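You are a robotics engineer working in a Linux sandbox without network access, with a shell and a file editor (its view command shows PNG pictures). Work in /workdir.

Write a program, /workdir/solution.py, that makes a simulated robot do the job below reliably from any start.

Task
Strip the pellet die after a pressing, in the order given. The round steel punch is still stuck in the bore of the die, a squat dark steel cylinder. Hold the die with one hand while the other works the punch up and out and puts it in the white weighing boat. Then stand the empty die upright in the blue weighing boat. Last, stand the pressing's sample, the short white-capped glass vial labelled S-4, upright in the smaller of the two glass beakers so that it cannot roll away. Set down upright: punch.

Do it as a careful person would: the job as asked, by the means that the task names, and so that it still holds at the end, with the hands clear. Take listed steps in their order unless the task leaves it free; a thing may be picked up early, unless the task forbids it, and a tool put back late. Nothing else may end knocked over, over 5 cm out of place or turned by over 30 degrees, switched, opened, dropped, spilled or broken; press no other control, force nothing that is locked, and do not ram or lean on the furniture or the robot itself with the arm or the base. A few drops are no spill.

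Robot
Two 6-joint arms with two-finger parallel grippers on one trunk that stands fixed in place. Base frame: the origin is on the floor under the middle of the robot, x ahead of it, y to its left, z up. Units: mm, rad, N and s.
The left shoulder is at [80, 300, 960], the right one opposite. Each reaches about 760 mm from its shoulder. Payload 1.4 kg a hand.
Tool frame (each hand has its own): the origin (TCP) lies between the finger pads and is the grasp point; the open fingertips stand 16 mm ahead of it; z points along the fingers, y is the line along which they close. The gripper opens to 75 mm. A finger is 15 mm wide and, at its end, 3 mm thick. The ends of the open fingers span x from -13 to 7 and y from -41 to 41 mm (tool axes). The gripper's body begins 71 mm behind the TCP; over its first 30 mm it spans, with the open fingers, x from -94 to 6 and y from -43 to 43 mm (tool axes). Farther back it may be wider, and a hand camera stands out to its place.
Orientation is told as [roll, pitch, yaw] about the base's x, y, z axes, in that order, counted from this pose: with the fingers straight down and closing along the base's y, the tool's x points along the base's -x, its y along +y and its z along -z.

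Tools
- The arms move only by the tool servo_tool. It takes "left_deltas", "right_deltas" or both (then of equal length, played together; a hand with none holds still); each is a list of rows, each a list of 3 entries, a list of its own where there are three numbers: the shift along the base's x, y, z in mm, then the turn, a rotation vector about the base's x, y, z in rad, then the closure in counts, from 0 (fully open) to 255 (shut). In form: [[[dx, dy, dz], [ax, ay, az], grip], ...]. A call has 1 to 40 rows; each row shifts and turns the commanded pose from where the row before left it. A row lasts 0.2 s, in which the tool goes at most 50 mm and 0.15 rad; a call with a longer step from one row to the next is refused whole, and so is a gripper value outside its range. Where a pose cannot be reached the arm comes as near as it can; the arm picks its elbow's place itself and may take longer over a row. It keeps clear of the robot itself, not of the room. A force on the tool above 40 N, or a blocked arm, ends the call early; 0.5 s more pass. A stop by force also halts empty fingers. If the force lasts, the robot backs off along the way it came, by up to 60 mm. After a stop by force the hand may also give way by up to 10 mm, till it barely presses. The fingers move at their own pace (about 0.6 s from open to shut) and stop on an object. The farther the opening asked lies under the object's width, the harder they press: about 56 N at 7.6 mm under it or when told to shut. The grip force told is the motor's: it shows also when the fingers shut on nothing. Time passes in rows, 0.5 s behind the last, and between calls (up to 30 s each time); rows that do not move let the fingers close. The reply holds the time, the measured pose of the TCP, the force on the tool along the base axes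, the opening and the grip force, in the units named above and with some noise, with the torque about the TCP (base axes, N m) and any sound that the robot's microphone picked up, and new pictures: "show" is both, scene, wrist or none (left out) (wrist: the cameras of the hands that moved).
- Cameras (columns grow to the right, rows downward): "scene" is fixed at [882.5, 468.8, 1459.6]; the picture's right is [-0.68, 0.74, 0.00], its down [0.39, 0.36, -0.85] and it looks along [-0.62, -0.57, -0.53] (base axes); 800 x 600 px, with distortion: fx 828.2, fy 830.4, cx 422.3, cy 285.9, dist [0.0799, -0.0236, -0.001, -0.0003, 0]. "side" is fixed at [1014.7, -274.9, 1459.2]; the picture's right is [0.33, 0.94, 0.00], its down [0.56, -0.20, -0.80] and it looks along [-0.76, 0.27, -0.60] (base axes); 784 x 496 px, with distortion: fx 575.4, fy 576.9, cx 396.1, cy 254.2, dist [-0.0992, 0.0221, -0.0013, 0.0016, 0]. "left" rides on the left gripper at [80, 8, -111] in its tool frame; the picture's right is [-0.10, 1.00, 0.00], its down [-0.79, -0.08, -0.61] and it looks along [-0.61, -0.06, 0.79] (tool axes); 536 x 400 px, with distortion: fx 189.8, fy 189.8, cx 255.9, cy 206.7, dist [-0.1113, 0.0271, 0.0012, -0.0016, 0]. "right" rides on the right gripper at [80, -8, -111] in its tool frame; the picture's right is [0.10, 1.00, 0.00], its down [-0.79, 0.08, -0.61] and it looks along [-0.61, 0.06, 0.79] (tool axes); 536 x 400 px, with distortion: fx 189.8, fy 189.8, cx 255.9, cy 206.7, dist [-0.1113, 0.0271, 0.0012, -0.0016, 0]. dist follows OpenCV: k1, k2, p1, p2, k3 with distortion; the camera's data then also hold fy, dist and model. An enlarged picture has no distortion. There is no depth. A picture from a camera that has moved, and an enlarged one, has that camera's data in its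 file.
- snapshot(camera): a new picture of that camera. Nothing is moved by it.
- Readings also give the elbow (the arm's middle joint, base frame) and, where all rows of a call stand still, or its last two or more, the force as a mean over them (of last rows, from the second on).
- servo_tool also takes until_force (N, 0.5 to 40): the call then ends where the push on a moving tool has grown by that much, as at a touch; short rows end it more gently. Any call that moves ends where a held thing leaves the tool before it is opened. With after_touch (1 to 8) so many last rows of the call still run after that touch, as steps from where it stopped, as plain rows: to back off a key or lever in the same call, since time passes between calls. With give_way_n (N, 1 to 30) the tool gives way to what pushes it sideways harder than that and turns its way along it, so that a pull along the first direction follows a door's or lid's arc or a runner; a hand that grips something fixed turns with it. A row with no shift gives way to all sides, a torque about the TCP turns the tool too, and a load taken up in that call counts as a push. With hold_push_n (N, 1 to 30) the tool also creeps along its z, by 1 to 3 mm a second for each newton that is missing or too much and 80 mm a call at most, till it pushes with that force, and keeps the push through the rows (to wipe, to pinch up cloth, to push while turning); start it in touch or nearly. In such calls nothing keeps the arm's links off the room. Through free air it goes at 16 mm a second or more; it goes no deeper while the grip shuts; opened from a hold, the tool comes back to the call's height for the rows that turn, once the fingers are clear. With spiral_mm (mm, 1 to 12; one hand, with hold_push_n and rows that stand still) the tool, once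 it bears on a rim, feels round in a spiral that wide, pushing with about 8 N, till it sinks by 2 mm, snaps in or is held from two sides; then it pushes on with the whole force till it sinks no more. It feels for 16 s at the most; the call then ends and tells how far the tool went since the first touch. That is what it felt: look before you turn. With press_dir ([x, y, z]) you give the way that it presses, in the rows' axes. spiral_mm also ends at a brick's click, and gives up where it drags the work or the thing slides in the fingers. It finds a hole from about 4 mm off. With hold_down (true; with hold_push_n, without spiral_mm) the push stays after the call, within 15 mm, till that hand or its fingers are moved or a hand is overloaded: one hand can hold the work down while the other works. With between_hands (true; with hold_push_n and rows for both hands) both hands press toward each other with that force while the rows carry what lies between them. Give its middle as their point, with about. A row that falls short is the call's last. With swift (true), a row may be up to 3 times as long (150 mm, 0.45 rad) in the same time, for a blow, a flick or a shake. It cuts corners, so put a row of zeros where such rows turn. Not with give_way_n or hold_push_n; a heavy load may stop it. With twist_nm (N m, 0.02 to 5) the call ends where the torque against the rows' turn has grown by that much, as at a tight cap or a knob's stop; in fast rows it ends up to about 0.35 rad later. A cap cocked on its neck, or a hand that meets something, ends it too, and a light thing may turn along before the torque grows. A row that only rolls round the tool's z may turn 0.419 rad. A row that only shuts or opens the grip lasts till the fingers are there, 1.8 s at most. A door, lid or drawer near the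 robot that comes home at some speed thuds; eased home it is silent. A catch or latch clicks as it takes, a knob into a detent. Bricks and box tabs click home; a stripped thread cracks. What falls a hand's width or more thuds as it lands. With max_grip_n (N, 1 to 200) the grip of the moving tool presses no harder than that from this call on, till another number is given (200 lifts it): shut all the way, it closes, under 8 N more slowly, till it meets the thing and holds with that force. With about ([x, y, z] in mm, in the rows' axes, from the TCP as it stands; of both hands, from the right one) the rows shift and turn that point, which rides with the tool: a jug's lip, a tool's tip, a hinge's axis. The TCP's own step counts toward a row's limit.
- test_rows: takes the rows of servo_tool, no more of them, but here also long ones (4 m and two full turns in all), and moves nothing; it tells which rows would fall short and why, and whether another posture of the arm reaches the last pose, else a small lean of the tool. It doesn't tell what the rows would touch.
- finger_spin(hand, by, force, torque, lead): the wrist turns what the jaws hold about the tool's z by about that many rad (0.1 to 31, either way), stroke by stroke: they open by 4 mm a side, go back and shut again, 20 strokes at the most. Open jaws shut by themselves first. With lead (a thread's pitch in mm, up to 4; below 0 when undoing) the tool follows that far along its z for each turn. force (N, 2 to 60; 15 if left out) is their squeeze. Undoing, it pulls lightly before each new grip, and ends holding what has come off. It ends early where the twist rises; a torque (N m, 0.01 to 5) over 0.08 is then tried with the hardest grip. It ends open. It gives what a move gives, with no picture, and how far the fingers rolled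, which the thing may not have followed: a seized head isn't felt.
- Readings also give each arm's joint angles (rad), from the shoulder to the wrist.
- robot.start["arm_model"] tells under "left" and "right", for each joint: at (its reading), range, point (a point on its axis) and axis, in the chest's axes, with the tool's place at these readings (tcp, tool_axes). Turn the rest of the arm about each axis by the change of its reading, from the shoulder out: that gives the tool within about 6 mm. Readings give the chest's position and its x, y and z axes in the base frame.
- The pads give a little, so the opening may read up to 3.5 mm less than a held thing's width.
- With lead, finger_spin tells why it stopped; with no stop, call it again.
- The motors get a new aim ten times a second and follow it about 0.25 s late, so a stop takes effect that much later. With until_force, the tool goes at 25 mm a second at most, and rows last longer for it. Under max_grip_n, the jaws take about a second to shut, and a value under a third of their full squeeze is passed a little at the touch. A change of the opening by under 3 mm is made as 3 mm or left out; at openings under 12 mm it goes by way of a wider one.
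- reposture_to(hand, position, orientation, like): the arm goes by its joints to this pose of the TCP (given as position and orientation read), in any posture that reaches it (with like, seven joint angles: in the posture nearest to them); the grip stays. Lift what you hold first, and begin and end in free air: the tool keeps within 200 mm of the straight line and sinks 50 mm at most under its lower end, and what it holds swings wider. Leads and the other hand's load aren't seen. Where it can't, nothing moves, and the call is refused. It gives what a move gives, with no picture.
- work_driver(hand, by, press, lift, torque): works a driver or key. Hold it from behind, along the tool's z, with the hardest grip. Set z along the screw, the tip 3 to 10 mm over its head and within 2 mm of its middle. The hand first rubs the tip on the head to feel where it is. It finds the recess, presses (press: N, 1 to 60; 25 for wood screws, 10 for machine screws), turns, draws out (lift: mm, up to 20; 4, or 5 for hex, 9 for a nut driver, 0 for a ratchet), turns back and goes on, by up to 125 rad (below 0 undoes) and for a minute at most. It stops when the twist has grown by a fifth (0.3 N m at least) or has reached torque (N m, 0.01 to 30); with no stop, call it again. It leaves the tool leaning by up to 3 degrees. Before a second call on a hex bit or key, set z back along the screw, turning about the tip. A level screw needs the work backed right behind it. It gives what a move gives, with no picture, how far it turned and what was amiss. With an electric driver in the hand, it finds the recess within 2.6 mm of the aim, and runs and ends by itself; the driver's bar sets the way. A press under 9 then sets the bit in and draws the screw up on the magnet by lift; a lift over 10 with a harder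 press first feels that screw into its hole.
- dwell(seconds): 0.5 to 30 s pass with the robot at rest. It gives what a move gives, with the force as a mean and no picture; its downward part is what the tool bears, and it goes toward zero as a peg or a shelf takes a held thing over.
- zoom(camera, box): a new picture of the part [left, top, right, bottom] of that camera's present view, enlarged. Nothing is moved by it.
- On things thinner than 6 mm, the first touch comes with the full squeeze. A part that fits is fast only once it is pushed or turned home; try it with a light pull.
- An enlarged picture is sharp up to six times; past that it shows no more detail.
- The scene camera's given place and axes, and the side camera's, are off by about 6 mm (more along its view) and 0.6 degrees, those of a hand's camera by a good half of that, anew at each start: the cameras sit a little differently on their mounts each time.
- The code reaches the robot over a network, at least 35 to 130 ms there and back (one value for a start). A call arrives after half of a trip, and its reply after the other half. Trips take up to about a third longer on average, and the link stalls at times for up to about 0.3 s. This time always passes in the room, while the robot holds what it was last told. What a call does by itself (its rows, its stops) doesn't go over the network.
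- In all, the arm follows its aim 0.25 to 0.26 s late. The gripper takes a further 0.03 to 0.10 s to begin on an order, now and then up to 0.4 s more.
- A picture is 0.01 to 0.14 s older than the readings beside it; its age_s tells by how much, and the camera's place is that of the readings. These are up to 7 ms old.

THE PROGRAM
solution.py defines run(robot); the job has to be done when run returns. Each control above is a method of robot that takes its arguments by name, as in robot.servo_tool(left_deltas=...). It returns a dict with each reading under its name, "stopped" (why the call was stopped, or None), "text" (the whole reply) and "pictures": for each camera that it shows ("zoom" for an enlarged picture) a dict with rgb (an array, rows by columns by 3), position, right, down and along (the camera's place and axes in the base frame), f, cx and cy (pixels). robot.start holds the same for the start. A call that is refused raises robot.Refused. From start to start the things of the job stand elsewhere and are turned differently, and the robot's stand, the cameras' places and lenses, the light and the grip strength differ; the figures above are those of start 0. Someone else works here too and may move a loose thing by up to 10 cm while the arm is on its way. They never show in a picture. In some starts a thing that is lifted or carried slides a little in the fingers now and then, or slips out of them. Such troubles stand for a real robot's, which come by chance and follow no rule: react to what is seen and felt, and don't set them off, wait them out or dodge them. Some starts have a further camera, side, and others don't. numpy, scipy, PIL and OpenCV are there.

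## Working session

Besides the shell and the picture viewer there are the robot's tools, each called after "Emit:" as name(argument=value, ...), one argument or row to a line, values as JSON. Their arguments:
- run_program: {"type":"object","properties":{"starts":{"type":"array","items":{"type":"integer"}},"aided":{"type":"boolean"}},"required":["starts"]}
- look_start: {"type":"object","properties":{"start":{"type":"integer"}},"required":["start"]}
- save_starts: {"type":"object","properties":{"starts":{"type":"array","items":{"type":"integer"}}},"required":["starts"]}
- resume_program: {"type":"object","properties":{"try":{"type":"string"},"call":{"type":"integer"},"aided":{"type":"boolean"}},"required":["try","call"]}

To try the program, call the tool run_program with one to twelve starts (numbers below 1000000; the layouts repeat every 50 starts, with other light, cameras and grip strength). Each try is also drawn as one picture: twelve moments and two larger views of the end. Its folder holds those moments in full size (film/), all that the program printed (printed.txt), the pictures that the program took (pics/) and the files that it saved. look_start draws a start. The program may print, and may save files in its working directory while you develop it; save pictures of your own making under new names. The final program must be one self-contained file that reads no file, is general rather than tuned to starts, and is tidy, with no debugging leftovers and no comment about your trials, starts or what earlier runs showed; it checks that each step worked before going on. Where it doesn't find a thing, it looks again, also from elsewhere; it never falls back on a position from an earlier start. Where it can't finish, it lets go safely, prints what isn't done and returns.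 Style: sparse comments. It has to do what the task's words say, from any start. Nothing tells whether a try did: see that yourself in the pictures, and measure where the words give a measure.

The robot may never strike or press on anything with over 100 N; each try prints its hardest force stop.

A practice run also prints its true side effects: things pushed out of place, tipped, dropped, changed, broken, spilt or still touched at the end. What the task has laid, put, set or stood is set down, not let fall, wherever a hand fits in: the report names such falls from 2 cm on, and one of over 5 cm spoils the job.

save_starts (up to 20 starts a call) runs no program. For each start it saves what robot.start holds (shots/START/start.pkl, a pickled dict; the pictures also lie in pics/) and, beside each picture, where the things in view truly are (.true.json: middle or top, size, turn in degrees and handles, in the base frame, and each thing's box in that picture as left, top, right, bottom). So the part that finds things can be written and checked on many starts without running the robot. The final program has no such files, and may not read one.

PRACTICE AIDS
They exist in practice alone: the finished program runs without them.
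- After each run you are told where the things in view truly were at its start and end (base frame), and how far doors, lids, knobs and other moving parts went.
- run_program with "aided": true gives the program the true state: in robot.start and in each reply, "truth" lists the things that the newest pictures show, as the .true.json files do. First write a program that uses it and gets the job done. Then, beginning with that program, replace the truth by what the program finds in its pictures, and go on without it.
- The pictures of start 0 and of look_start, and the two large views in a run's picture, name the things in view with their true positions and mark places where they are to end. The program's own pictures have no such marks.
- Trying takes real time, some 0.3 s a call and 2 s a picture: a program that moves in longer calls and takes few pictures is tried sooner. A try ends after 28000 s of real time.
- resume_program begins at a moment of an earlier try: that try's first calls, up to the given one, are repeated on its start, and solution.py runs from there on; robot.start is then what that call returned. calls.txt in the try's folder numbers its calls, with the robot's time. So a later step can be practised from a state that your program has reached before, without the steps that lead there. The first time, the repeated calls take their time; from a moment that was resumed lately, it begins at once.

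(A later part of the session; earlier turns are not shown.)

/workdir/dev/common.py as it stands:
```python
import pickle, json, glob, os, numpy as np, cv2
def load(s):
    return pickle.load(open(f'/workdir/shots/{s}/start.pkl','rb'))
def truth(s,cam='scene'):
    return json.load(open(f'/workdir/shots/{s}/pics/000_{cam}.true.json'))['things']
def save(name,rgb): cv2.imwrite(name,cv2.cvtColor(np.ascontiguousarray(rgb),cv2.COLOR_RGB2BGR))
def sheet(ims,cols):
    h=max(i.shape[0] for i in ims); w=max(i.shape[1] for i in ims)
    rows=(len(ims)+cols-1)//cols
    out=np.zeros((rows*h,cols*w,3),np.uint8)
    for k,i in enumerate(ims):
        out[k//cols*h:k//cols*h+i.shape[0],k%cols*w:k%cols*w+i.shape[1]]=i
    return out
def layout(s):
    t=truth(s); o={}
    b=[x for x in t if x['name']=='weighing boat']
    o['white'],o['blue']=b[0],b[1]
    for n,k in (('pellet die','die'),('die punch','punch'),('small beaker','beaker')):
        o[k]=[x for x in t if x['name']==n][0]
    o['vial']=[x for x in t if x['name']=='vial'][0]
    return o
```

```bash
cd /workdir; wc -l dev/main.py; sed -n 1,420p dev/main.py
```

```text
1275 dev/main.py
"""Strips a pellet die: punch to the white boat, die to the blue boat, sample vial to the small beaker."""
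from collections import namedtuple
from functools import cached_property, lru_cache
from itertools import chain

import cv2
import numpy as np
from scipy.spatial.distance import cdist
from scipy.spatial.transform import Rotation

BENCH = 860.0
AREA = np.array([[270.0, -520.0], [770.0, 520.0]])
UP = np.array([0.0, 0.0, 1.0])
UPRIGHT, LYING = 8, 88

Pose = namedtuple("Pose", "pos rot", defaults=[np.eye(3)])
Sighting = namedtuple("Sighting", "pos rot score")
Obstacle = namedtuple("Obstacle", "middle radius top")
Plan = namedtuple("Plan", "rating grip hand heading lean")


class Setback(Exception):
    """A step went wrong and has to be begun again."""


class Impasse(Exception):
    """The job can't go on."""


def turn(vector):
    return Rotation.from_rotvec(vector).as_matrix()


def turn_of(matrix):
    return Rotation.from_matrix(matrix).as_rotvec()


def unit(v):
    return v / np.maximum(np.linalg.norm(v, axis=-1, keepdims=True), 1e-9)


def apart(a, b):
    return float(np.hypot(a[0] - b[0], a[1] - b[1]))


def tilt(rot):
    return float(np.degrees(np.arccos(np.clip(rot[2, 2], -1, 1))))


def tipped(bearing, angle):
    """The rotation that tips an upright thing by that many degrees toward the bearing."""
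    return turn(np.radians(angle) * np.array([-np.sin(bearing), np.cos(bearing), 0]))


def bearing_of(rot):
    return float(np.arctan2(rot[1, 2], rot[0, 2]))


def on_bench(pos, height=0.0):
    return np.array([pos[0], pos[1], BENCH + height])


def around(pos, half):
    return np.clip(pos[:2] + [[-half], [half]], *AREA)


def placed(spheres, pose):
    return np.c_[pose.pos + spheres[:, :3] @ pose.rot.T, spheres[:, 3]]


def postures(angle):
    """Rotations that tip a thing by that many degrees, all round."""
    count = max(1, int(30 * np.sin(np.radians(angle))))
    return [tipped(bearing, angle) for bearing in np.arange(count) * 2 * np.pi / count]


def middle_of(shape, pose):
    return pose.pos + pose.rot[:, 2] * shape.height / 2


def from_foot(shape, rot):
    """The way to the base of a shape that rests in this posture, from the floor under its middle."""
    return -np.r_[rot[:2, 2] * shape.height / 2, (shape.hull[:, :3] @ rot[2]).min()]


def hull_of(profile):
    return np.array([(r * np.cos(a), r * np.sin(a), z, 0) for r, z in profile for a in np.arange(16) * np.pi / 8])


# Shapes: outline(eye) gives the visible edges as points and tangents, from the middle of the base.

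class Lathe:
    """A thing of revolution; profile and rings are (radius, height) pairs."""
    yaws = np.zeros(1)

    def __init__(self, profile, rings, opaque_from=0.0):
        self.profile, self.rings, self.opaque_from = np.array(profile, float), rings, opaque_from
        self.radius, self.height = self.profile.max(0)
        self.hull = hull_of(profile)

    def outline(self, eye, pitch=1.5):
        bearing, distance = np.arctan2(eye[1], eye[0]), np.hypot(eye[0], eye[1])
        points, tangents = [], []
        for r, z in self.rings:
            a = bearing + np.linspace(0, 2 * np.pi, int(2 * np.pi * r / pitch), endpoint=False)
            points.append(np.c_[r * np.cos(a), r * np.sin(a), np.full_like(a, z)])
            tangents.append(np.c_[-np.sin(a), np.cos(a), 0 * a])
        for (r0, z0), (r1, z1) in zip(self.profile, self.profile[1:]):
            if z1 - z0 < 3:
                continue
            slope = (r1 - r0) / (z1 - z0)
            grazing = (r0 + slope * (eye[2] - z0)) / max(distance, 1e-6)
            if abs(grazing) > 0.95:
                continue
            z = np.arange(z0 + pitch / 2, z1, pitch * 0.7)
            r = r0 + slope * (z - z0)
            for a in bearing + np.array([1, -1]) * np.arccos(grazing):
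                points.append(np.c_[r * np.cos(a), r * np.sin(a), z])
                tangents.append(np.tile([slope * np.cos(a), slope * np.sin(a), 1], (len(z), 1)))
        points, tangents = np.vstack(points), np.vstack(tangents)
        rays = points[:, None] + np.arange(1.0, 70.0, 1.5)[None, :, None] * unit(eye - points)[:, None]
        wall = np.interp(rays[..., 2], self.profile[:, 1], self.profile[:, 0], left=0, right=0)
        hidden = ((np.hypot(rays[..., 0], rays[..., 1]) < wall - 0.15) & (rays[..., 2] > self.opaque_from)).any(1)
        return points[~hidden], tangents[~hidden]


class Boat:
    """A square weighing boat, known by the two edges of its rim."""
    radius, height = 44.0, 20.0
    hull = hull_of([(22, 0), (radius, height)])
    yaws = np.radians(np.arange(0, 90, 6))

    def outline(self, eye, pitch=1.5):
        points, tangents = [], []
        for half, corner, z in ((35.0, 12.2, 19.6), (32.5, 10.4, 20.2)):
            flat = half - corner
            y, a = np.arange(-flat, flat, pitch), np.arange(0, np.pi / 2, pitch / corner)
            p = np.r_[np.c_[np.full_like(y, half), y], flat + corner * np.c_[np.cos(a), np.sin(a)]]
            t = np.r_[np.tile([0, 1], (len(y), 1)), np.c_[-np.sin(a), np.cos(a)]]
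            for k in range(4):
                quarter = turn(UP * k * np.pi / 2)
                points.append(np.c_[p, np.full(len(p), z)] @ quarter.T)
                tangents.append(np.c_[t, np.zeros(len(t))] @ quarter.T)
        return np.vstack(points), np.vstack(tangents)


class OpenFingers:
    """The wide open fingers as the hand's camera sees them, in the tool frame."""
    yaws = np.zeros(1)
    corners = np.array([(7, 50.8, -27.7), (6.5, 45.1, -13.7), (5.5, 41, 16.3), (5.5, 38.05, 16.3),
                        (-6.5, 38.05, 16.3), (-26.5, 38.05, -9.2)])

    def outline(self, eye, pitch=1.0):
        points, tangents = [], []
        for line in (self.corners, self.corners * [1, -1, 1]):
            for a, b in zip(line, line[1:]):
                steps = np.arange(pitch / 2, np.linalg.norm(b - a), pitch)[:, None]
                points.append(a + steps * unit(b - a))
                tangents.append(np.tile(unit(b - a), (len(steps), 1)))
        return np.vstack(points), np.vstack(tangents)


def loaded_die(rise):
    """The die with the punch drawn that far out of it."""
    head = [(14.2, 43.81), (14.2, 50.8 + rise), (17, 50.81 + rise), (17, 58 + rise), (16, 59 + rise)]
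    return Lathe(list(DIE.profile) + head, DIE.rings + [(17, 50.81 + rise), (16.8, 58.4 + rise)])


DIE = Lathe([(26, 0), (26, 39.7), (20, 43.8)], [(26, 0), (26, 39.7), (20, 43.8), (14.4, 43.8)])
PUNCH = Lathe([(14.2, 0), (14.2, 42.8), (17, 42.81), (17, 50), (16, 51)], [(14.2, 0), (17, 42.81), (16.8, 50.4)])
VIAL = Lathe([(13.5, 1), (13.5, 43), (10, 47), (10, 51), (12.1, 51.01), (12.1, 62), (11, 63)],
             [(13.1, 0.6), (12, 51.01), (11.9, 62.5)], opaque_from=51)
LABELLED_VIAL = Lathe(VIAL.profile, VIAL.rings + [(13.5, 11.8), (13.5, 32)], opaque_from=51)
BEAKER = Lathe([(27.05, 1), (27.05, 72), (28, 75.5)], [(26.4, 1.0), (28, 75.5)], opaque_from=99)
BOAT = Boat()
PUNCH_SEAT, DIE_TOP = 8.0, 40.0
PUNCH_WEIGHT = 2.8


# Finding shapes in pictures. A spread holds how far a fit may stray from its prior: three shifts and three turns.

FIXED_SPREAD = np.array([8, 8, 8, 0.01, 0.01, 0.02])
LOOSE_SPREAD = np.array([8, 8, 8, 0.1, 0.1, 0.1])
HAND_SPREAD = np.array([15, 15, 15, 0.06, 0.06, 0.1])
HELD_SPREAD = np.array([8, 0.7, 8, 0.01, 0.12, 0.01])
LIKELY, FAIR, SURE = 0.45, 0.54, 0.64


class View:
    """A picture with its camera and its edges."""

    def __init__(self, picture):
        self.rgb = picture["rgb"]
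        self.eye = np.array(picture["position"], float)
        self.axes = np.array([picture["right"], picture["down"], picture["along"]], float)
        self.focal = np.array([picture["f"], picture.get("fy", picture["f"])])
        self.centre = np.array([picture["cx"], picture["cy"]]) - 0.5
        self.dist = picture.get("dist")
        self.size = np.array(self.rgb.shape[1::-1])
        self.blurred = {}
        self.hidden = np.zeros(self.rgb.shape[:2], np.uint8)

    def project(self, points):
        q = (points - self.eye) @ self.axes.T
        xy = q[..., :2] / np.maximum(q[..., 2:], 1.0)
        if self.dist is not None:
            k1, k2, p1, p2, _ = self.dist
            x, y = np.clip(xy[..., 0], -3, 3), np.clip(xy[..., 1], -3, 3)
            r2 = x * x + y * y
            gain = 1 + k1 * np.minimum(r2, 3) + k2 * np.minimum(r2, 3) ** 2
            xy = np.stack([x * gain + 2 * p1 * x * y + p2 * (r2 + 2 * x * x),
                           y * gain + 2 * p2 * x * y + p1 * (r2 + 2 * y * y)], -1)
        return xy * self.focal + self.centre

    def scale(self, point):
        return self.focal[0] / max((point - self.eye) @ self.axes[2], 20.0)

    def masks(self, uv):
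        column, row = np.moveaxis(np.clip(uv, 0, self.size - 1).astype(int), -1, 0)
        return self.hidden[row, column] > 0

    def shows(self, uv, margin=3):
        return ((uv >= margin) & (uv < self.size - 1 - margin)).all(-1) & ~self.masks(uv)

    def hide(self, points):
        cv2.fillConvexPoly(self.hidden, cv2.convexHull(self.project(points).astype(np.int32)), 1)

    def box(self, point, radius):
        height = np.clip(radius * self.focal[0] / np.linalg.norm(point - self.eye), self.size[1] / 12, self.size[1] / 2 - 1)
        half = height * self.size / self.size[1]
        centre = np.clip(self.project(point), half, self.size - half)
        return [int(round(v)) for v in np.r_[centre - half, centre + half]]

    def colours(self, points):
        uv = self.project(points)
        column, row = uv[self.shows(uv)].astype(int).T
        return self.rgb[row, column].astype(float)

    @cached_property
    def gradient(self):
        image = cv2.GaussianBlur(np.log(self.rgb.astype(np.float32) + 40), (0, 0), 0.9)
        return [cv2.Sobel(image, cv2.CV_32F, 1 - k, k, scale=1 / 8) for k in (0, 1)]

    @cached_property
    def noise(self):
        gx, gy = self.gradient
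        return float(np.sqrt(np.percentile((gx * gx + gy * gy).sum(2), 35))) + 5e-4

    def field(self, blur):
        """Edge direction as a doubled angle, of length near 1 on any clear edge."""
        if not self.blurred:
            gx, gy = self.gradient
            xx, yy, xy = ((a * b).sum(2) for a, b in ((gx, gx), (gy, gy), (gx, gy)))
            self.blurred[0] = np.dstack([xx - yy, 2 * xy]) * ((1 - self.hidden) / (xx + yy + (3 * self.noise) ** 2))[..., None]
        blur = round(max(0.7, blur), 1)
        if blur not in self.blurred:
            field = cv2.GaussianBlur(self.blurred[0], (0, 0), blur)
            self.blurred[blur] = field / np.sqrt((field * field).sum(2, keepdims=True) + (0.8 / blur) ** 2)
        return self.blurred[blur]

    def trace(self, points, tangents):
        uv = self.project(points)
        t = unit(self.project(points + 0.1 * tangents) - uv)
        return uv, np.stack([-t[..., 1], t[..., 0]], -1)

    def nearest_edges(self, uv, normal, width):
        """Offset along each normal of the likeliest edge, and how clear it is."""
        step = max(0.5, width / 6)
        offsets = np.arange(-15, 16) * step
        along = normal[:, ::-1] * [1, -1]
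        line = uv[:, None] + offsets[None, :, None] * normal[:, None]
        across = beside = 0
        for shift in (-1.5, 0, 1.5):
            grid = (line + shift * along[:, None]).astype(np.float32)
            gx, gy = (cv2.remap(g, grid, None, cv2.INTER_LINEAR) for g in self.gradient)
            across = across + (gx * normal[:, None, :1] + gy * normal[:, None, 1:]) / 3
            beside = beside + (gx * along[:, None, :1] + gy * along[:, None, 1:]) / 3
        g, b = np.linalg.norm(across, axis=2), np.linalg.norm(beside, axis=2)
        clear = (g * g / (g * g + 10 * b * b + (2.5 * self.noise) ** 2))[:, 1:-1]
        before, here, after = g[:, :-2], g[:, 1:-1], g[:, 2:]
        peak = (here >= before) & (here > after)
        rank = peak * clear * here ** 0.25 * np.exp(-0.5 * (offsets[1:-1] / width) ** 2)
        pick = np.arange(len(uv)), rank.argmax(1)
        bend = np.minimum(before[pick] - 2 * here[pick] + after[pick], -1e-9)
        fine = np.clip(0.5 * (before[pick] - after[pick]) / bend, -0.5, 0.5)
        return offsets[1:-1][pick[1]] + fine * step, (peak * clear)[pick]


def refine(view, shape, seed, prior, spread, start=2.5):
    """Fit the outline to the picture's edges."""
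    pos, rot = seed.pos, seed.rot
    px = view.scale(pos)
    stiffness = np.diag(1 / np.square(spread))
    last = max(0.9, 0.35 * px)
    for width in np.r_[np.geomspace(max(start * px, 1.5 * last), last, 7), last, last]:
        local, tangents = shape.outline(rot.T @ (view.eye - pos))
        arm = local @ rot.T
        uv, normal = view.trace(pos + arm, tangents @ rot.T)
        seen = view.shows(uv)
        expected = max(seen.sum(), 0.65 * (~view.masks(uv)).sum(), 0.25 * len(uv))
        if seen.sum() < 20:
            return Sighting(pos, rot, 0.0)
        arm, uv, normal = arm[seen], uv[seen], normal[seen]
        offset, clear = view.nearest_edges(uv, normal, width)
        slope = np.stack([((view.project(pos + arm + 0.1 * e) - uv) * normal).sum(1) * 10 for e in np.eye(3)], 1)
        jacobian = np.c_[slope, np.cross(arm, slope)]
        lag = np.r_[prior.pos - pos, turn_of(prior.rot @ rot.T)]
        step = np.zeros(6)
        for _ in range(4):
            weight = clear / (1 + ((offset - jacobian @ step) / (0.7 * width)) ** 2) ** 2
            weighted = jacobian.T * weight * 0.3 / width ** 2
            step = np.linalg.solve(weighted @ jacobian + stiffness, weighted @ offset + stiffness @ lag)
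        pos, rot = pos + step[:3], turn(step[3:]) @ rot
    fits = clear * np.exp(-0.5 * ((offset - jacobian @ step) / last) ** 2)
    return Sighting(pos, rot, fits.sum() / expected)


def sweep(view, shape, places, rots, blur):
    """The outline's match at places that lie close together, and the best of the rotations at each."""
    middle = places.mean(0)
    field = view.field(blur * view.scale(middle))
    spots = view.project(places) - view.project(middle)
    scores = []
    for rot in rots:
        local, tangents = shape.outline(rot.T @ (view.eye - middle), pitch=3.5)
        uv, n = view.trace(middle + local @ rot.T, tangents @ rot.T)
        found = cv2.remap(field, (spots[:, None] + uv).astype(np.float32), None, cv2.INTER_LINEAR)
        doubled = np.c_[n[:, 0] ** 2 - n[:, 1] ** 2, 2 * n[:, 0] * n[:, 1]]
        scores.append(found.reshape(len(places), -1) @ doubled.ravel().astype(np.float32) / len(uv))
    return np.max(scores, 0), np.argmax(scores, 0)


def likeliest(view, shape, patches, rots, blur, count, spacing):
    scores, best_rot = map(np.concatenate, zip(*(sweep(view, shape, p, rots, blur) for p in patches)))
    places, order, found = np.vstack(patches), np.argsort(-scores)[:6000], []
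    while len(order) and len(found) < count:
        k = order[0]
        found.append(Sighting(places[k], rots[best_rot[k]], scores[k]))
        order = order[np.linalg.norm(places[order] - places[k], axis=1) > spacing]
    return found


def search(view, shape, prior, spread, reach, depths=(0,), rots=None):
    """The best fit within reach of the prior, across the line of sight."""
    ray = unit(prior.pos - view.eye)
    side = unit(np.cross(ray, view.axes[1]))
    steps = np.arange(-reach, reach + 0.1, 1.5)
    a, b = (m.reshape(-1, 1) for m in np.meshgrid(steps, steps))
    sheets = [prior.pos + a * side + b * np.cross(ray, side) + depth * ray for depth in depths]
    rots = rots or [prior.rot @ turn(UP * yaw) for yaw in shape.yaws]
    fits = [refine(view, shape, seed, Pose(prior.pos, seed.rot), spread)
            for seed in likeliest(view, shape, sheets, rots, 0.8, 4, 5)]
    return max(fits, key=lambda s: s.score)


def best_depth(view, shape, seen, prior):
    """A rim's two edges are easily taken for each other, so try the fit somewhat nearer and farther."""
    ray = seen.pos + seen.rot[:, 2] * shape.height - view.eye
    seeds = [Pose(seen.pos + k * ray, seen.rot) for k in (-0.07, -0.035, 0.035, 0.07)]
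    return best_of([seen] + [refine(view, shape, seed, Pose(prior.pos, seen.rot), HAND_SPREAD, 1.2) for seed in seeds])


def scan(view, shape, area, angle, count):
    """The likeliest poses of the shape in that area of the bench, if it is tipped by that many degrees."""
    rots = postures(angle) if angle else [turn(UP * yaw) for yaw in shape.yaws[::2]]
    cell = 2 * int(np.clip(np.linalg.norm(on_bench(area.mean(0)) - view.eye) / 28, 10, 30))
    steps = np.arange(1, cell, 2.0)
    patch = np.stack(np.meshgrid(steps, steps, [BENCH + from_foot(shape, rots[0])[2]]), -1).reshape(-1, 3)
    patches = [patch + [x, y, 0] for x in np.arange(*area[:, 0], cell) for y in np.arange(*area[:, 1], cell)]
    patches = [p for p in patches if view.shows(view.project(p.mean(0)), -40 * view.scale(p.mean(0)))]
    return likeliest(view, shape, patches, rots, 1.0, count, 25) if patches else []


def any_posture(view, shape, spot):
    """The best fit near that spot on the bench, be the shape upright, leaning, lying or upside down."""
    steps = np.arange(-44, 45, 2.0)
    feet = on_bench(spot) + np.stack(np.meshgrid(steps, steps, [0]), -1).reshape(-1, 3)
    seeds = []
    for angle, count in ((0, 3), (20, 2), (40, 2), (57, 2), (73, 3), (LYING, 8), (105, 2), (180, 2)):
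        found = chain(*(likeliest(view, shape, [feet + from_foot(shape, rot)], [rot], 1.0, 3, 4) for rot in postures(angle)))
        seeds += sorted(found, key=lambda seed: -seed.score)[:count]
    return best_of(refine(view, shape, seed, seed, LOOSE_SPREAD) for seed in seeds)


def best_of(sightings, enough=1.0):
    best = None
    for seen in filter(None, sightings):
        if best is None or seen.score > best.score:
            best = seen
        if best.score > enough:
            break
    return best


def blueness(view, boat):
    rim = BOAT.outline(None)[0] * [0.985, 0.985, 1]
    red, _, blue = view.colours(boat.pos + rim @ boat.rot.T).T
    return float(np.percentile((blue - red) / (blue + red + 1), 65)) if len(red) else 0.0


# The arms. Joints: swing, shoulder, elbow, wrist pitch, wrist yaw, roll.

UPPER, FORE, LINK, CRANK = 264.0, 252.25, 74.0, 0.2402
WRIST = np.array([-44.0, 0.0, -166.3])
FINGERTIP = np.array([-0.5, 0.0, 16.0])
LOW = np.array([-2.5, -1.536, CRANK + 0.25, -1.536, -1.536, -2.059])
HIGH = np.array([2.5, 2.059, 3.054, 1.536, 1.536, 2.059])
PLAY = np.array([0.004, 0.008, 0.007, 0.007, 0.005, 0.005])
STIFFNESS = np.array([80.0, 80.0, 80.0, 10.0, 10.0, 10.0])
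DOWN = np.diag([-1.0, 1.0, -1.0])
OPEN = 75.0
HEADINGS = np.arange(-130, 131, 5)


def attitude(heading, lean):
    """Fingers leaning from the vertical toward the heading, both in degrees, and closing level."""
    return turn(UP * np.radians(heading)) @ turn([0, -np.radians(lean), 0]) @ DOWN


def forward(rot):
```

```bash
cd /workdir; cat dev/wrap.py; cat dev/faults.py; cat lg; cat dev/t5.py; ls dev; ls
```

```text
import sys, pickle, time, traceback, functools
import main
from main import *
from common import save, sheet
np.set_printoptions(precision=1,suppress=True,linewidth=200)
LOG=open('log.txt','w'); IMS=[]; S=dict(clock=0,truth=None,ctx='',n=0); REC=[]
def P(*a): print('%5.1f #%d'%(S['clock'],S['n']),*a,file=LOG,flush=True)
def overlay(view,shape,s,text):
    im=(255*(view.rgb/255.)**.75).astype(np.uint8)
    local,_=shape.outline(s.rot.T@(view.eye-s.pos),pitch=2.5)
    for u in view.project(s.pos+local@s.rot.T): cv2.circle(im,(int(round(u[0])),int(round(u[1]))),1,(255,0,0),-1)
    im=cv2.resize(im,(400,300),interpolation=cv2.INTER_AREA)
    cv2.putText(im,text,(4,16),0,0.5,(255,255,0),2); return im
def shape_name(shape):
    for k in ('DIE','PUNCH','VIAL','BEAKER','BOAT','LABELLED_VIAL'):
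        if shape is getattr(main,k): return k
    return type(shape).__name__ if not isinstance(shape,Lathe) else 'LOADED%d'%(shape.height-59)
_search=main.search
def search(view,shape,prior,spread,reach,*a,**k):
    s=_search(view,shape,prior,spread,reach,*a,**k); name=shape_name(shape)
    kind='held' if spread is main.HELD_SPREAD else 'look'
    P(f'  {kind}[{len(IMS)}]',S['cam'],name,'%.2f'%s.score,s.pos,'d',s.pos-prior.pos,'tilt %.1f'%tilt(s.rot),truth_of(name,s))
    IMS.append(overlay(view,shape,s,f'{len(IMS)} {S["cam"]} {kind} {name} {s.score:.2f}'))
    REC.append(dict(name=name,kind=kind,cam=S['cam'],jpg=cv2.imencode('.png',view.rgb)[1],geo=(view.eye,view.axes,view.focal,view.centre),prior=tuple(prior),reach=reach,s=tuple(s),truth=S['truth']))
    S['best']=s
    return s
main.search=search
_bd=main.best_depth
def best_depth(view,shape,seen,prior):
    s=_bd(view,shape,seen,prior)
    if np.linalg.norm(s.pos-seen.pos)>1.5: P('  DEPTH',shape_name(shape),'%.2f -> %.2f'%(seen.score,s.score),s.pos-seen.pos)
    return s
main.best_depth=best_depth
def truth_of(name,s):
    key={'DIE':'pellet die','PUNCH':'die punch','VIAL':'vial','LABELLED_VIAL':'vial','BEAKER':'small beaker','BOAT':'weighing boat'}.get(name,'pellet die' if name[:4]=='LOAD' else None)
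    c=[t for t in S['truth'] or [] if t['name']==key]
    if not c: return ''
    t=min(c,key=lambda t:apart(t['centre'],s.pos)); return f"| true {np.array(t['centre'])} tilt {t.get('tilt')}"
class Spy:
    def __init__(s,robot): s.r=robot; s.start=robot.start; s.Refused=robot.Refused
    def __getattr__(s,k):
        f=getattr(s.r,k)
        def call(**a):
            t=time.time(); r=f(**a); S['n']+=1; S[k]=S.get(k,0)+time.time()-t; S['r']=r
            if r.get('clock'): S['clock']=r['clock']
            if 'camera' in a: S['cam']=a['camera']; S['truth']=r.get('truth')
            if r.get('stopped'): P('STOPPED',r['stopped'])
            if k=='servo_tool' and 'sound' in r['text'].lower(): P('TEXT',[l for l in r['text'].split('\n') if 'sound' in l.lower()])
            return r
        return call
def show(v):
    if isinstance(v,(Hand,Thing)): return v.name
    if isinstance(v,Grip): return ''
    if isinstance(v,Sighting): return f'{v.pos} axis {v.rot[:,2].round(2).tolist()} {v.score:.2f}'
    if isinstance(v,Pose): return str(v.pos)
    if isinstance(v,float): return '%.2f'%v
    if isinstance(v,(tuple,list)): return '('+' '.join(map(show,v))+')'
    return str(v)
def trace(name,before=False,after=None):
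    f=getattr(Job,name,None)
    if f is None: return
    def g(self,*a,**k):
        if before: P('>',name,*[show(x) for x in a if not isinstance(x,(np.ndarray,list))])
        try: r=f(self,*a,**k)
        except (Setback,Impasse) as e:
            if before: P('!',name,e)
            raise
        if not before: P(name,*map(show,a),'=',show(r),after(self,*a) if after else '')
        return r
    setattr(Job,name,g)
for n in ('put_aside','strip','advance','pick','put','pull','let_go','park','set_down','set_upright','give_up','hunt_from_elsewhere'): trace(n,True)
trace('take_stock',after=lambda j:' | '.join(f'{t.name} {t.pos}'+('' if t.upright else ' TILT %d'%tilt(t.pose.rot)) for t in j.things if t.pose))
trace('look_for_punch_in_die',after=lambda j:shape_name(j.die.shape))
for n in ('locate','plan_transfer','roomier_spot'): trace(n)
trace('grip',after=lambda j,h,*a:f'width {h.width}')
trace('weigh',after=lambda j,h,*a:f'load {h.load:.1f}')
trace('calibrate',after=lambda j,h:h.mount)
trace('check_hold',after=lambda j,h:f'hold {h.hold.pos} swing {np.degrees(np.arctan2(h.hold.rot[0,2],-h.hold.rot[2,2])):.1f} side {np.degrees(h.hold.rot[1,2]):.1f} w {h.width}')
_move=Job.move
def move(self,paths,step=30.0,within=None):
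    n=S['n']; S['hist']=[]
    try: _move(self,paths,step,within)
    finally:
      for h,p in paths.items():
        e=h.pose.pos-p[-1].pos
        if np.linalg.norm(e)>(within*1.5 if within else 15):
            P('  MOVE off',h.name,e,'calls',S['n']-n,'q',np.degrees(h.read))
            qt=h.reading_at(p[-1])
            for x in S['hist'][-6:]: P('      dq',(x[h][0]-qt)*1000,'lag',(x[h][1]-x[h][0])*1000,x[h][2])
Job.move=move
_play=Job.play
def play(self,rows,**o):
    _play(self,rows,**o); S.setdefault('hist',[]).append({h:(h.read,h.aim,S['r'][h.name+'_force']) for h in self.hands})
    if S.get('verbose') or sys._getframe(1).f_code.co_name in('pull','put','set_down','grip'): P('   at',*[f'{h.name} {h.pose.pos} tilt {180-tilt(h.pose.rot):.1f} load {h.load:.1f}' for h in rows])
Job.play=play
_approach=Job.approach
def approach(self,hand,thing,grip,heading,lean,where,stages):
    P('> approach',hand.name,thing.name,'%d %d'%(heading,lean),list(stages)); r=_approach(self,hand,thing,grip,heading,lean,where,stages)
    if 3 in stages: P('  arrived',hand.pose.pos-grip.pose(r,heading,lean).pos,'shift',hand.shift,'err',np.degrees(hand.error))
    return r
Job.approach=approach
_resting=Job.resting
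def resting(self,view,thing,seen):
    if sys._getframe(1).f_code.co_name=='study' and seen:
        IMS.append(overlay(view,thing.shape,seen,f'{len(IMS)} {S["cam"]} study {thing.name} {seen.score:.2f}')); P(f'  study[{len(IMS)-1}]',S['cam'],thing.name,show(seen),truth_of(shape_name(thing.shape),seen))
    return _resting(self,view,thing,seen)
Job.resting=resting
try: import faults; faults.install(S,P)
except ImportError: pass
def run(robot):
    t=time.time(); import os; P('cwd',os.getcwd())
    try: main.run(Spy(robot))
    finally:
        P('end; real',round(time.time()-t),{k:round(S.get(k,0)) for k in ('servo_tool','zoom','snapshot')})
        for k in range(0,len(IMS),20): cv2.imwrite(f'looks{k//20}.jpg',cv2.cvtColor(sheet(IMS[k:k+20],5),cv2.COLOR_RGB2BGR))
        pickle.dump(REC,open('rec.pkl','wb'))
import os, re, main
from main import *
# start -> list of (thing, when, tip degrees); when: 'lift' (start of put), 'look' (after sight_vessel), 'over' (before set_down)
PLAN={
 106:[('punch','look',45),('vial','look',45)],
 107:[('punch','lift',0),('die','look',0),('vial','look',0)],
 108:[('punch','pulled',0),('die','look',55),('vial','over',0)],
 109:[('punch','over',0),('die','rim',0),('vial','lift',40)],
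}
exec(open('/workdir/dev/plan.py').read()) if os.path.exists('/workdir/dev/plan.py') else None
def install(S,P):
    m=re.search(r'start(\d+)',os.getcwd()); todo=list(PLAN.get(int(m.group(1)),[])) if m else []
    def drop(job,hand,when):
        f=next((f for f in todo if hand.held and f[0]==hand.held.name and f[1]==when),None)
        if not f: return
        todo.remove(f); P('FAULT',f,'cargo',hand.cargo.pos)
        tip=np.radians(f[2])*(1 if lean_of(hand.pose.rot)<45 else -1); axis=np.cross(forward(hand.pose.rot),UP); n=int(abs(tip)/0.12)+1; Z=[0,0,0]
        shift=forward(hand.pose.rot)*14 if when=='rim' else np.zeros(3)
        wide=int(255*(1-min(hand.width+12,75)/75))
        rows=[[(shift/n).tolist(),(axis*tip/n).tolist(),255]]*n+[[Z,Z,255]]*3+[[Z,Z,wide]]*4+[[[0,0,8],Z,wide]]*4+[[(-shift/n).tolist(),(-axis*tip/n).tolist(),wide]]*n+[[Z,Z,255]]*4
        r=job.robot.servo_tool(**{hand.name+'_deltas':rows})
        hand.aim=joints_for(hand.side,shifted(pose_for(hand.side,hand.aim),up=32)); hand.note(r)
        job.play({hand:hand.rows()})
    put,sv,sd,wg=Job.put,Job.sight_vessel,Job.set_down,Job.weigh
    def put2(j,h,v): drop(j,h,'lift'); return put(j,h,v)
    def sv2(j,h,v):
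        r=sv(j,h,v); drop(j,h,'look'); return r
    def sd2(j,h,*a): drop(j,h,'over'); drop(j,h,'rim'); return sd(j,h,*a)
    def wg2(j,h,b): drop(j,h,'pulled'); return wg(j,h,b)
    Job.put,Job.sight_vessel,Job.set_down,Job.weigh=put2,sv2,sd2,wg2
#!/bin/bash
# compact log view
cd /workdir/runs; for d in "$@"; do echo "== $d"; grep -vE ' at (left|right)|locate .* = True|> park|grip |calibrate|OpenFingers|look\[|held\[|> let_go|> set_down|weigh|> advance|> pick|> pull|> strip|dq ' $d/log.txt | sed 's/= None//; s/  */ /g' | cut -c1-230; done
from main import *
from common import load,layout
import time,sys
class R: pass
for s in range(int(sys.argv[1]),int(sys.argv[2])):
    r=R(); r.start=load(s); j=Job(r); lay=layout(s); t=time.time()
    for h in j.hands: h.read=h.aim=joints_for(h.side,h.home)
    for k in ('die','white','blue','vial','beaker'): getattr(j,k).pose=Pose(on_bench(lay[k]['centre'])); j.footings.append(getattr(j,k).pos[:2])
    a=j.plan_pull(j.die.pos,j.left); mv=''
    if a[0]<0.45:
        spot=j.roomier_spot(j.left,a[0])
        if spot is None: mv='NO SPOT'
        else:
            p=j.plan_transfer(j.die,LIFT_DIE,spot); mv='move %.2f by %s (%.2f)'%(a[0],(spot-j.die.pos)[:2].astype(int),p[0]); j.die.pose=Pose(spot); a=j.plan_pull(spot,j.left)
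    j.die.shape=DIE
    j.right.read=joints_for(-1,HOLD_DIE.pose(j.die.pose,a[1],59)); j.right.width=52
    j.left.read=joints_for(1,PULL_PUNCH.pose(j.die.pose,a[2],63)); j.left.take(j.punch,Pose(j.die.pos+8*UP)); j.left.carrying=True
    w=j.plan_landing(j.left,j.white.pos+3*UP,j.white); j.left.release(); j.punch.pose=j.white.pose
    for h in j.hands: h.read=h.aim=joints_for(h.side,h.home)
    b=j.plan_transfer(j.die,LIFT_DIE,j.blue.pos+7*UP,j.blue); j.die.pose=j.blue.pose
    c=j.plan_transfer(j.vial,LIFT_VIAL,j.beaker.pos+3*UP,j.beaker)
    print(s,'pull %.2f %d %d'%a,'white %.2f %d'%w,'| die %.2f'%b[0],b[1].name[0],'%d %d'%b[2:],'| vial %.2f'%c[0],c[1].name[0],'%d %d'%c[2:],round(time.time()-t),mv,flush=True)
__pycache__
a.png
an6.py
b.png
calib.py
calib2.py
cases.pkl
common.py
ctl.py
eye.py
fallen.py
faults.py
kin.py
kin0.py
kin2.py
lib0.py
main.py
main_v1.py
main_v2.py
main_v3.py
o0.txt
o1.txt
ov.py
rec.py
sat0.0.pkl
sat0.8.pkl
scan.py
sheet0.png
sheet1.png
sheet2.png
sheet3.png
stub.py
t1.py
t10.py
t11.py
t2.py
t3.py
t4.py
t5.py
t6.py
t7.py
t8.py
t9.py
v1.py
v2.py
vis.py
wrap.py
dev
lg
pics
runs
shots
solution.py
start0
```

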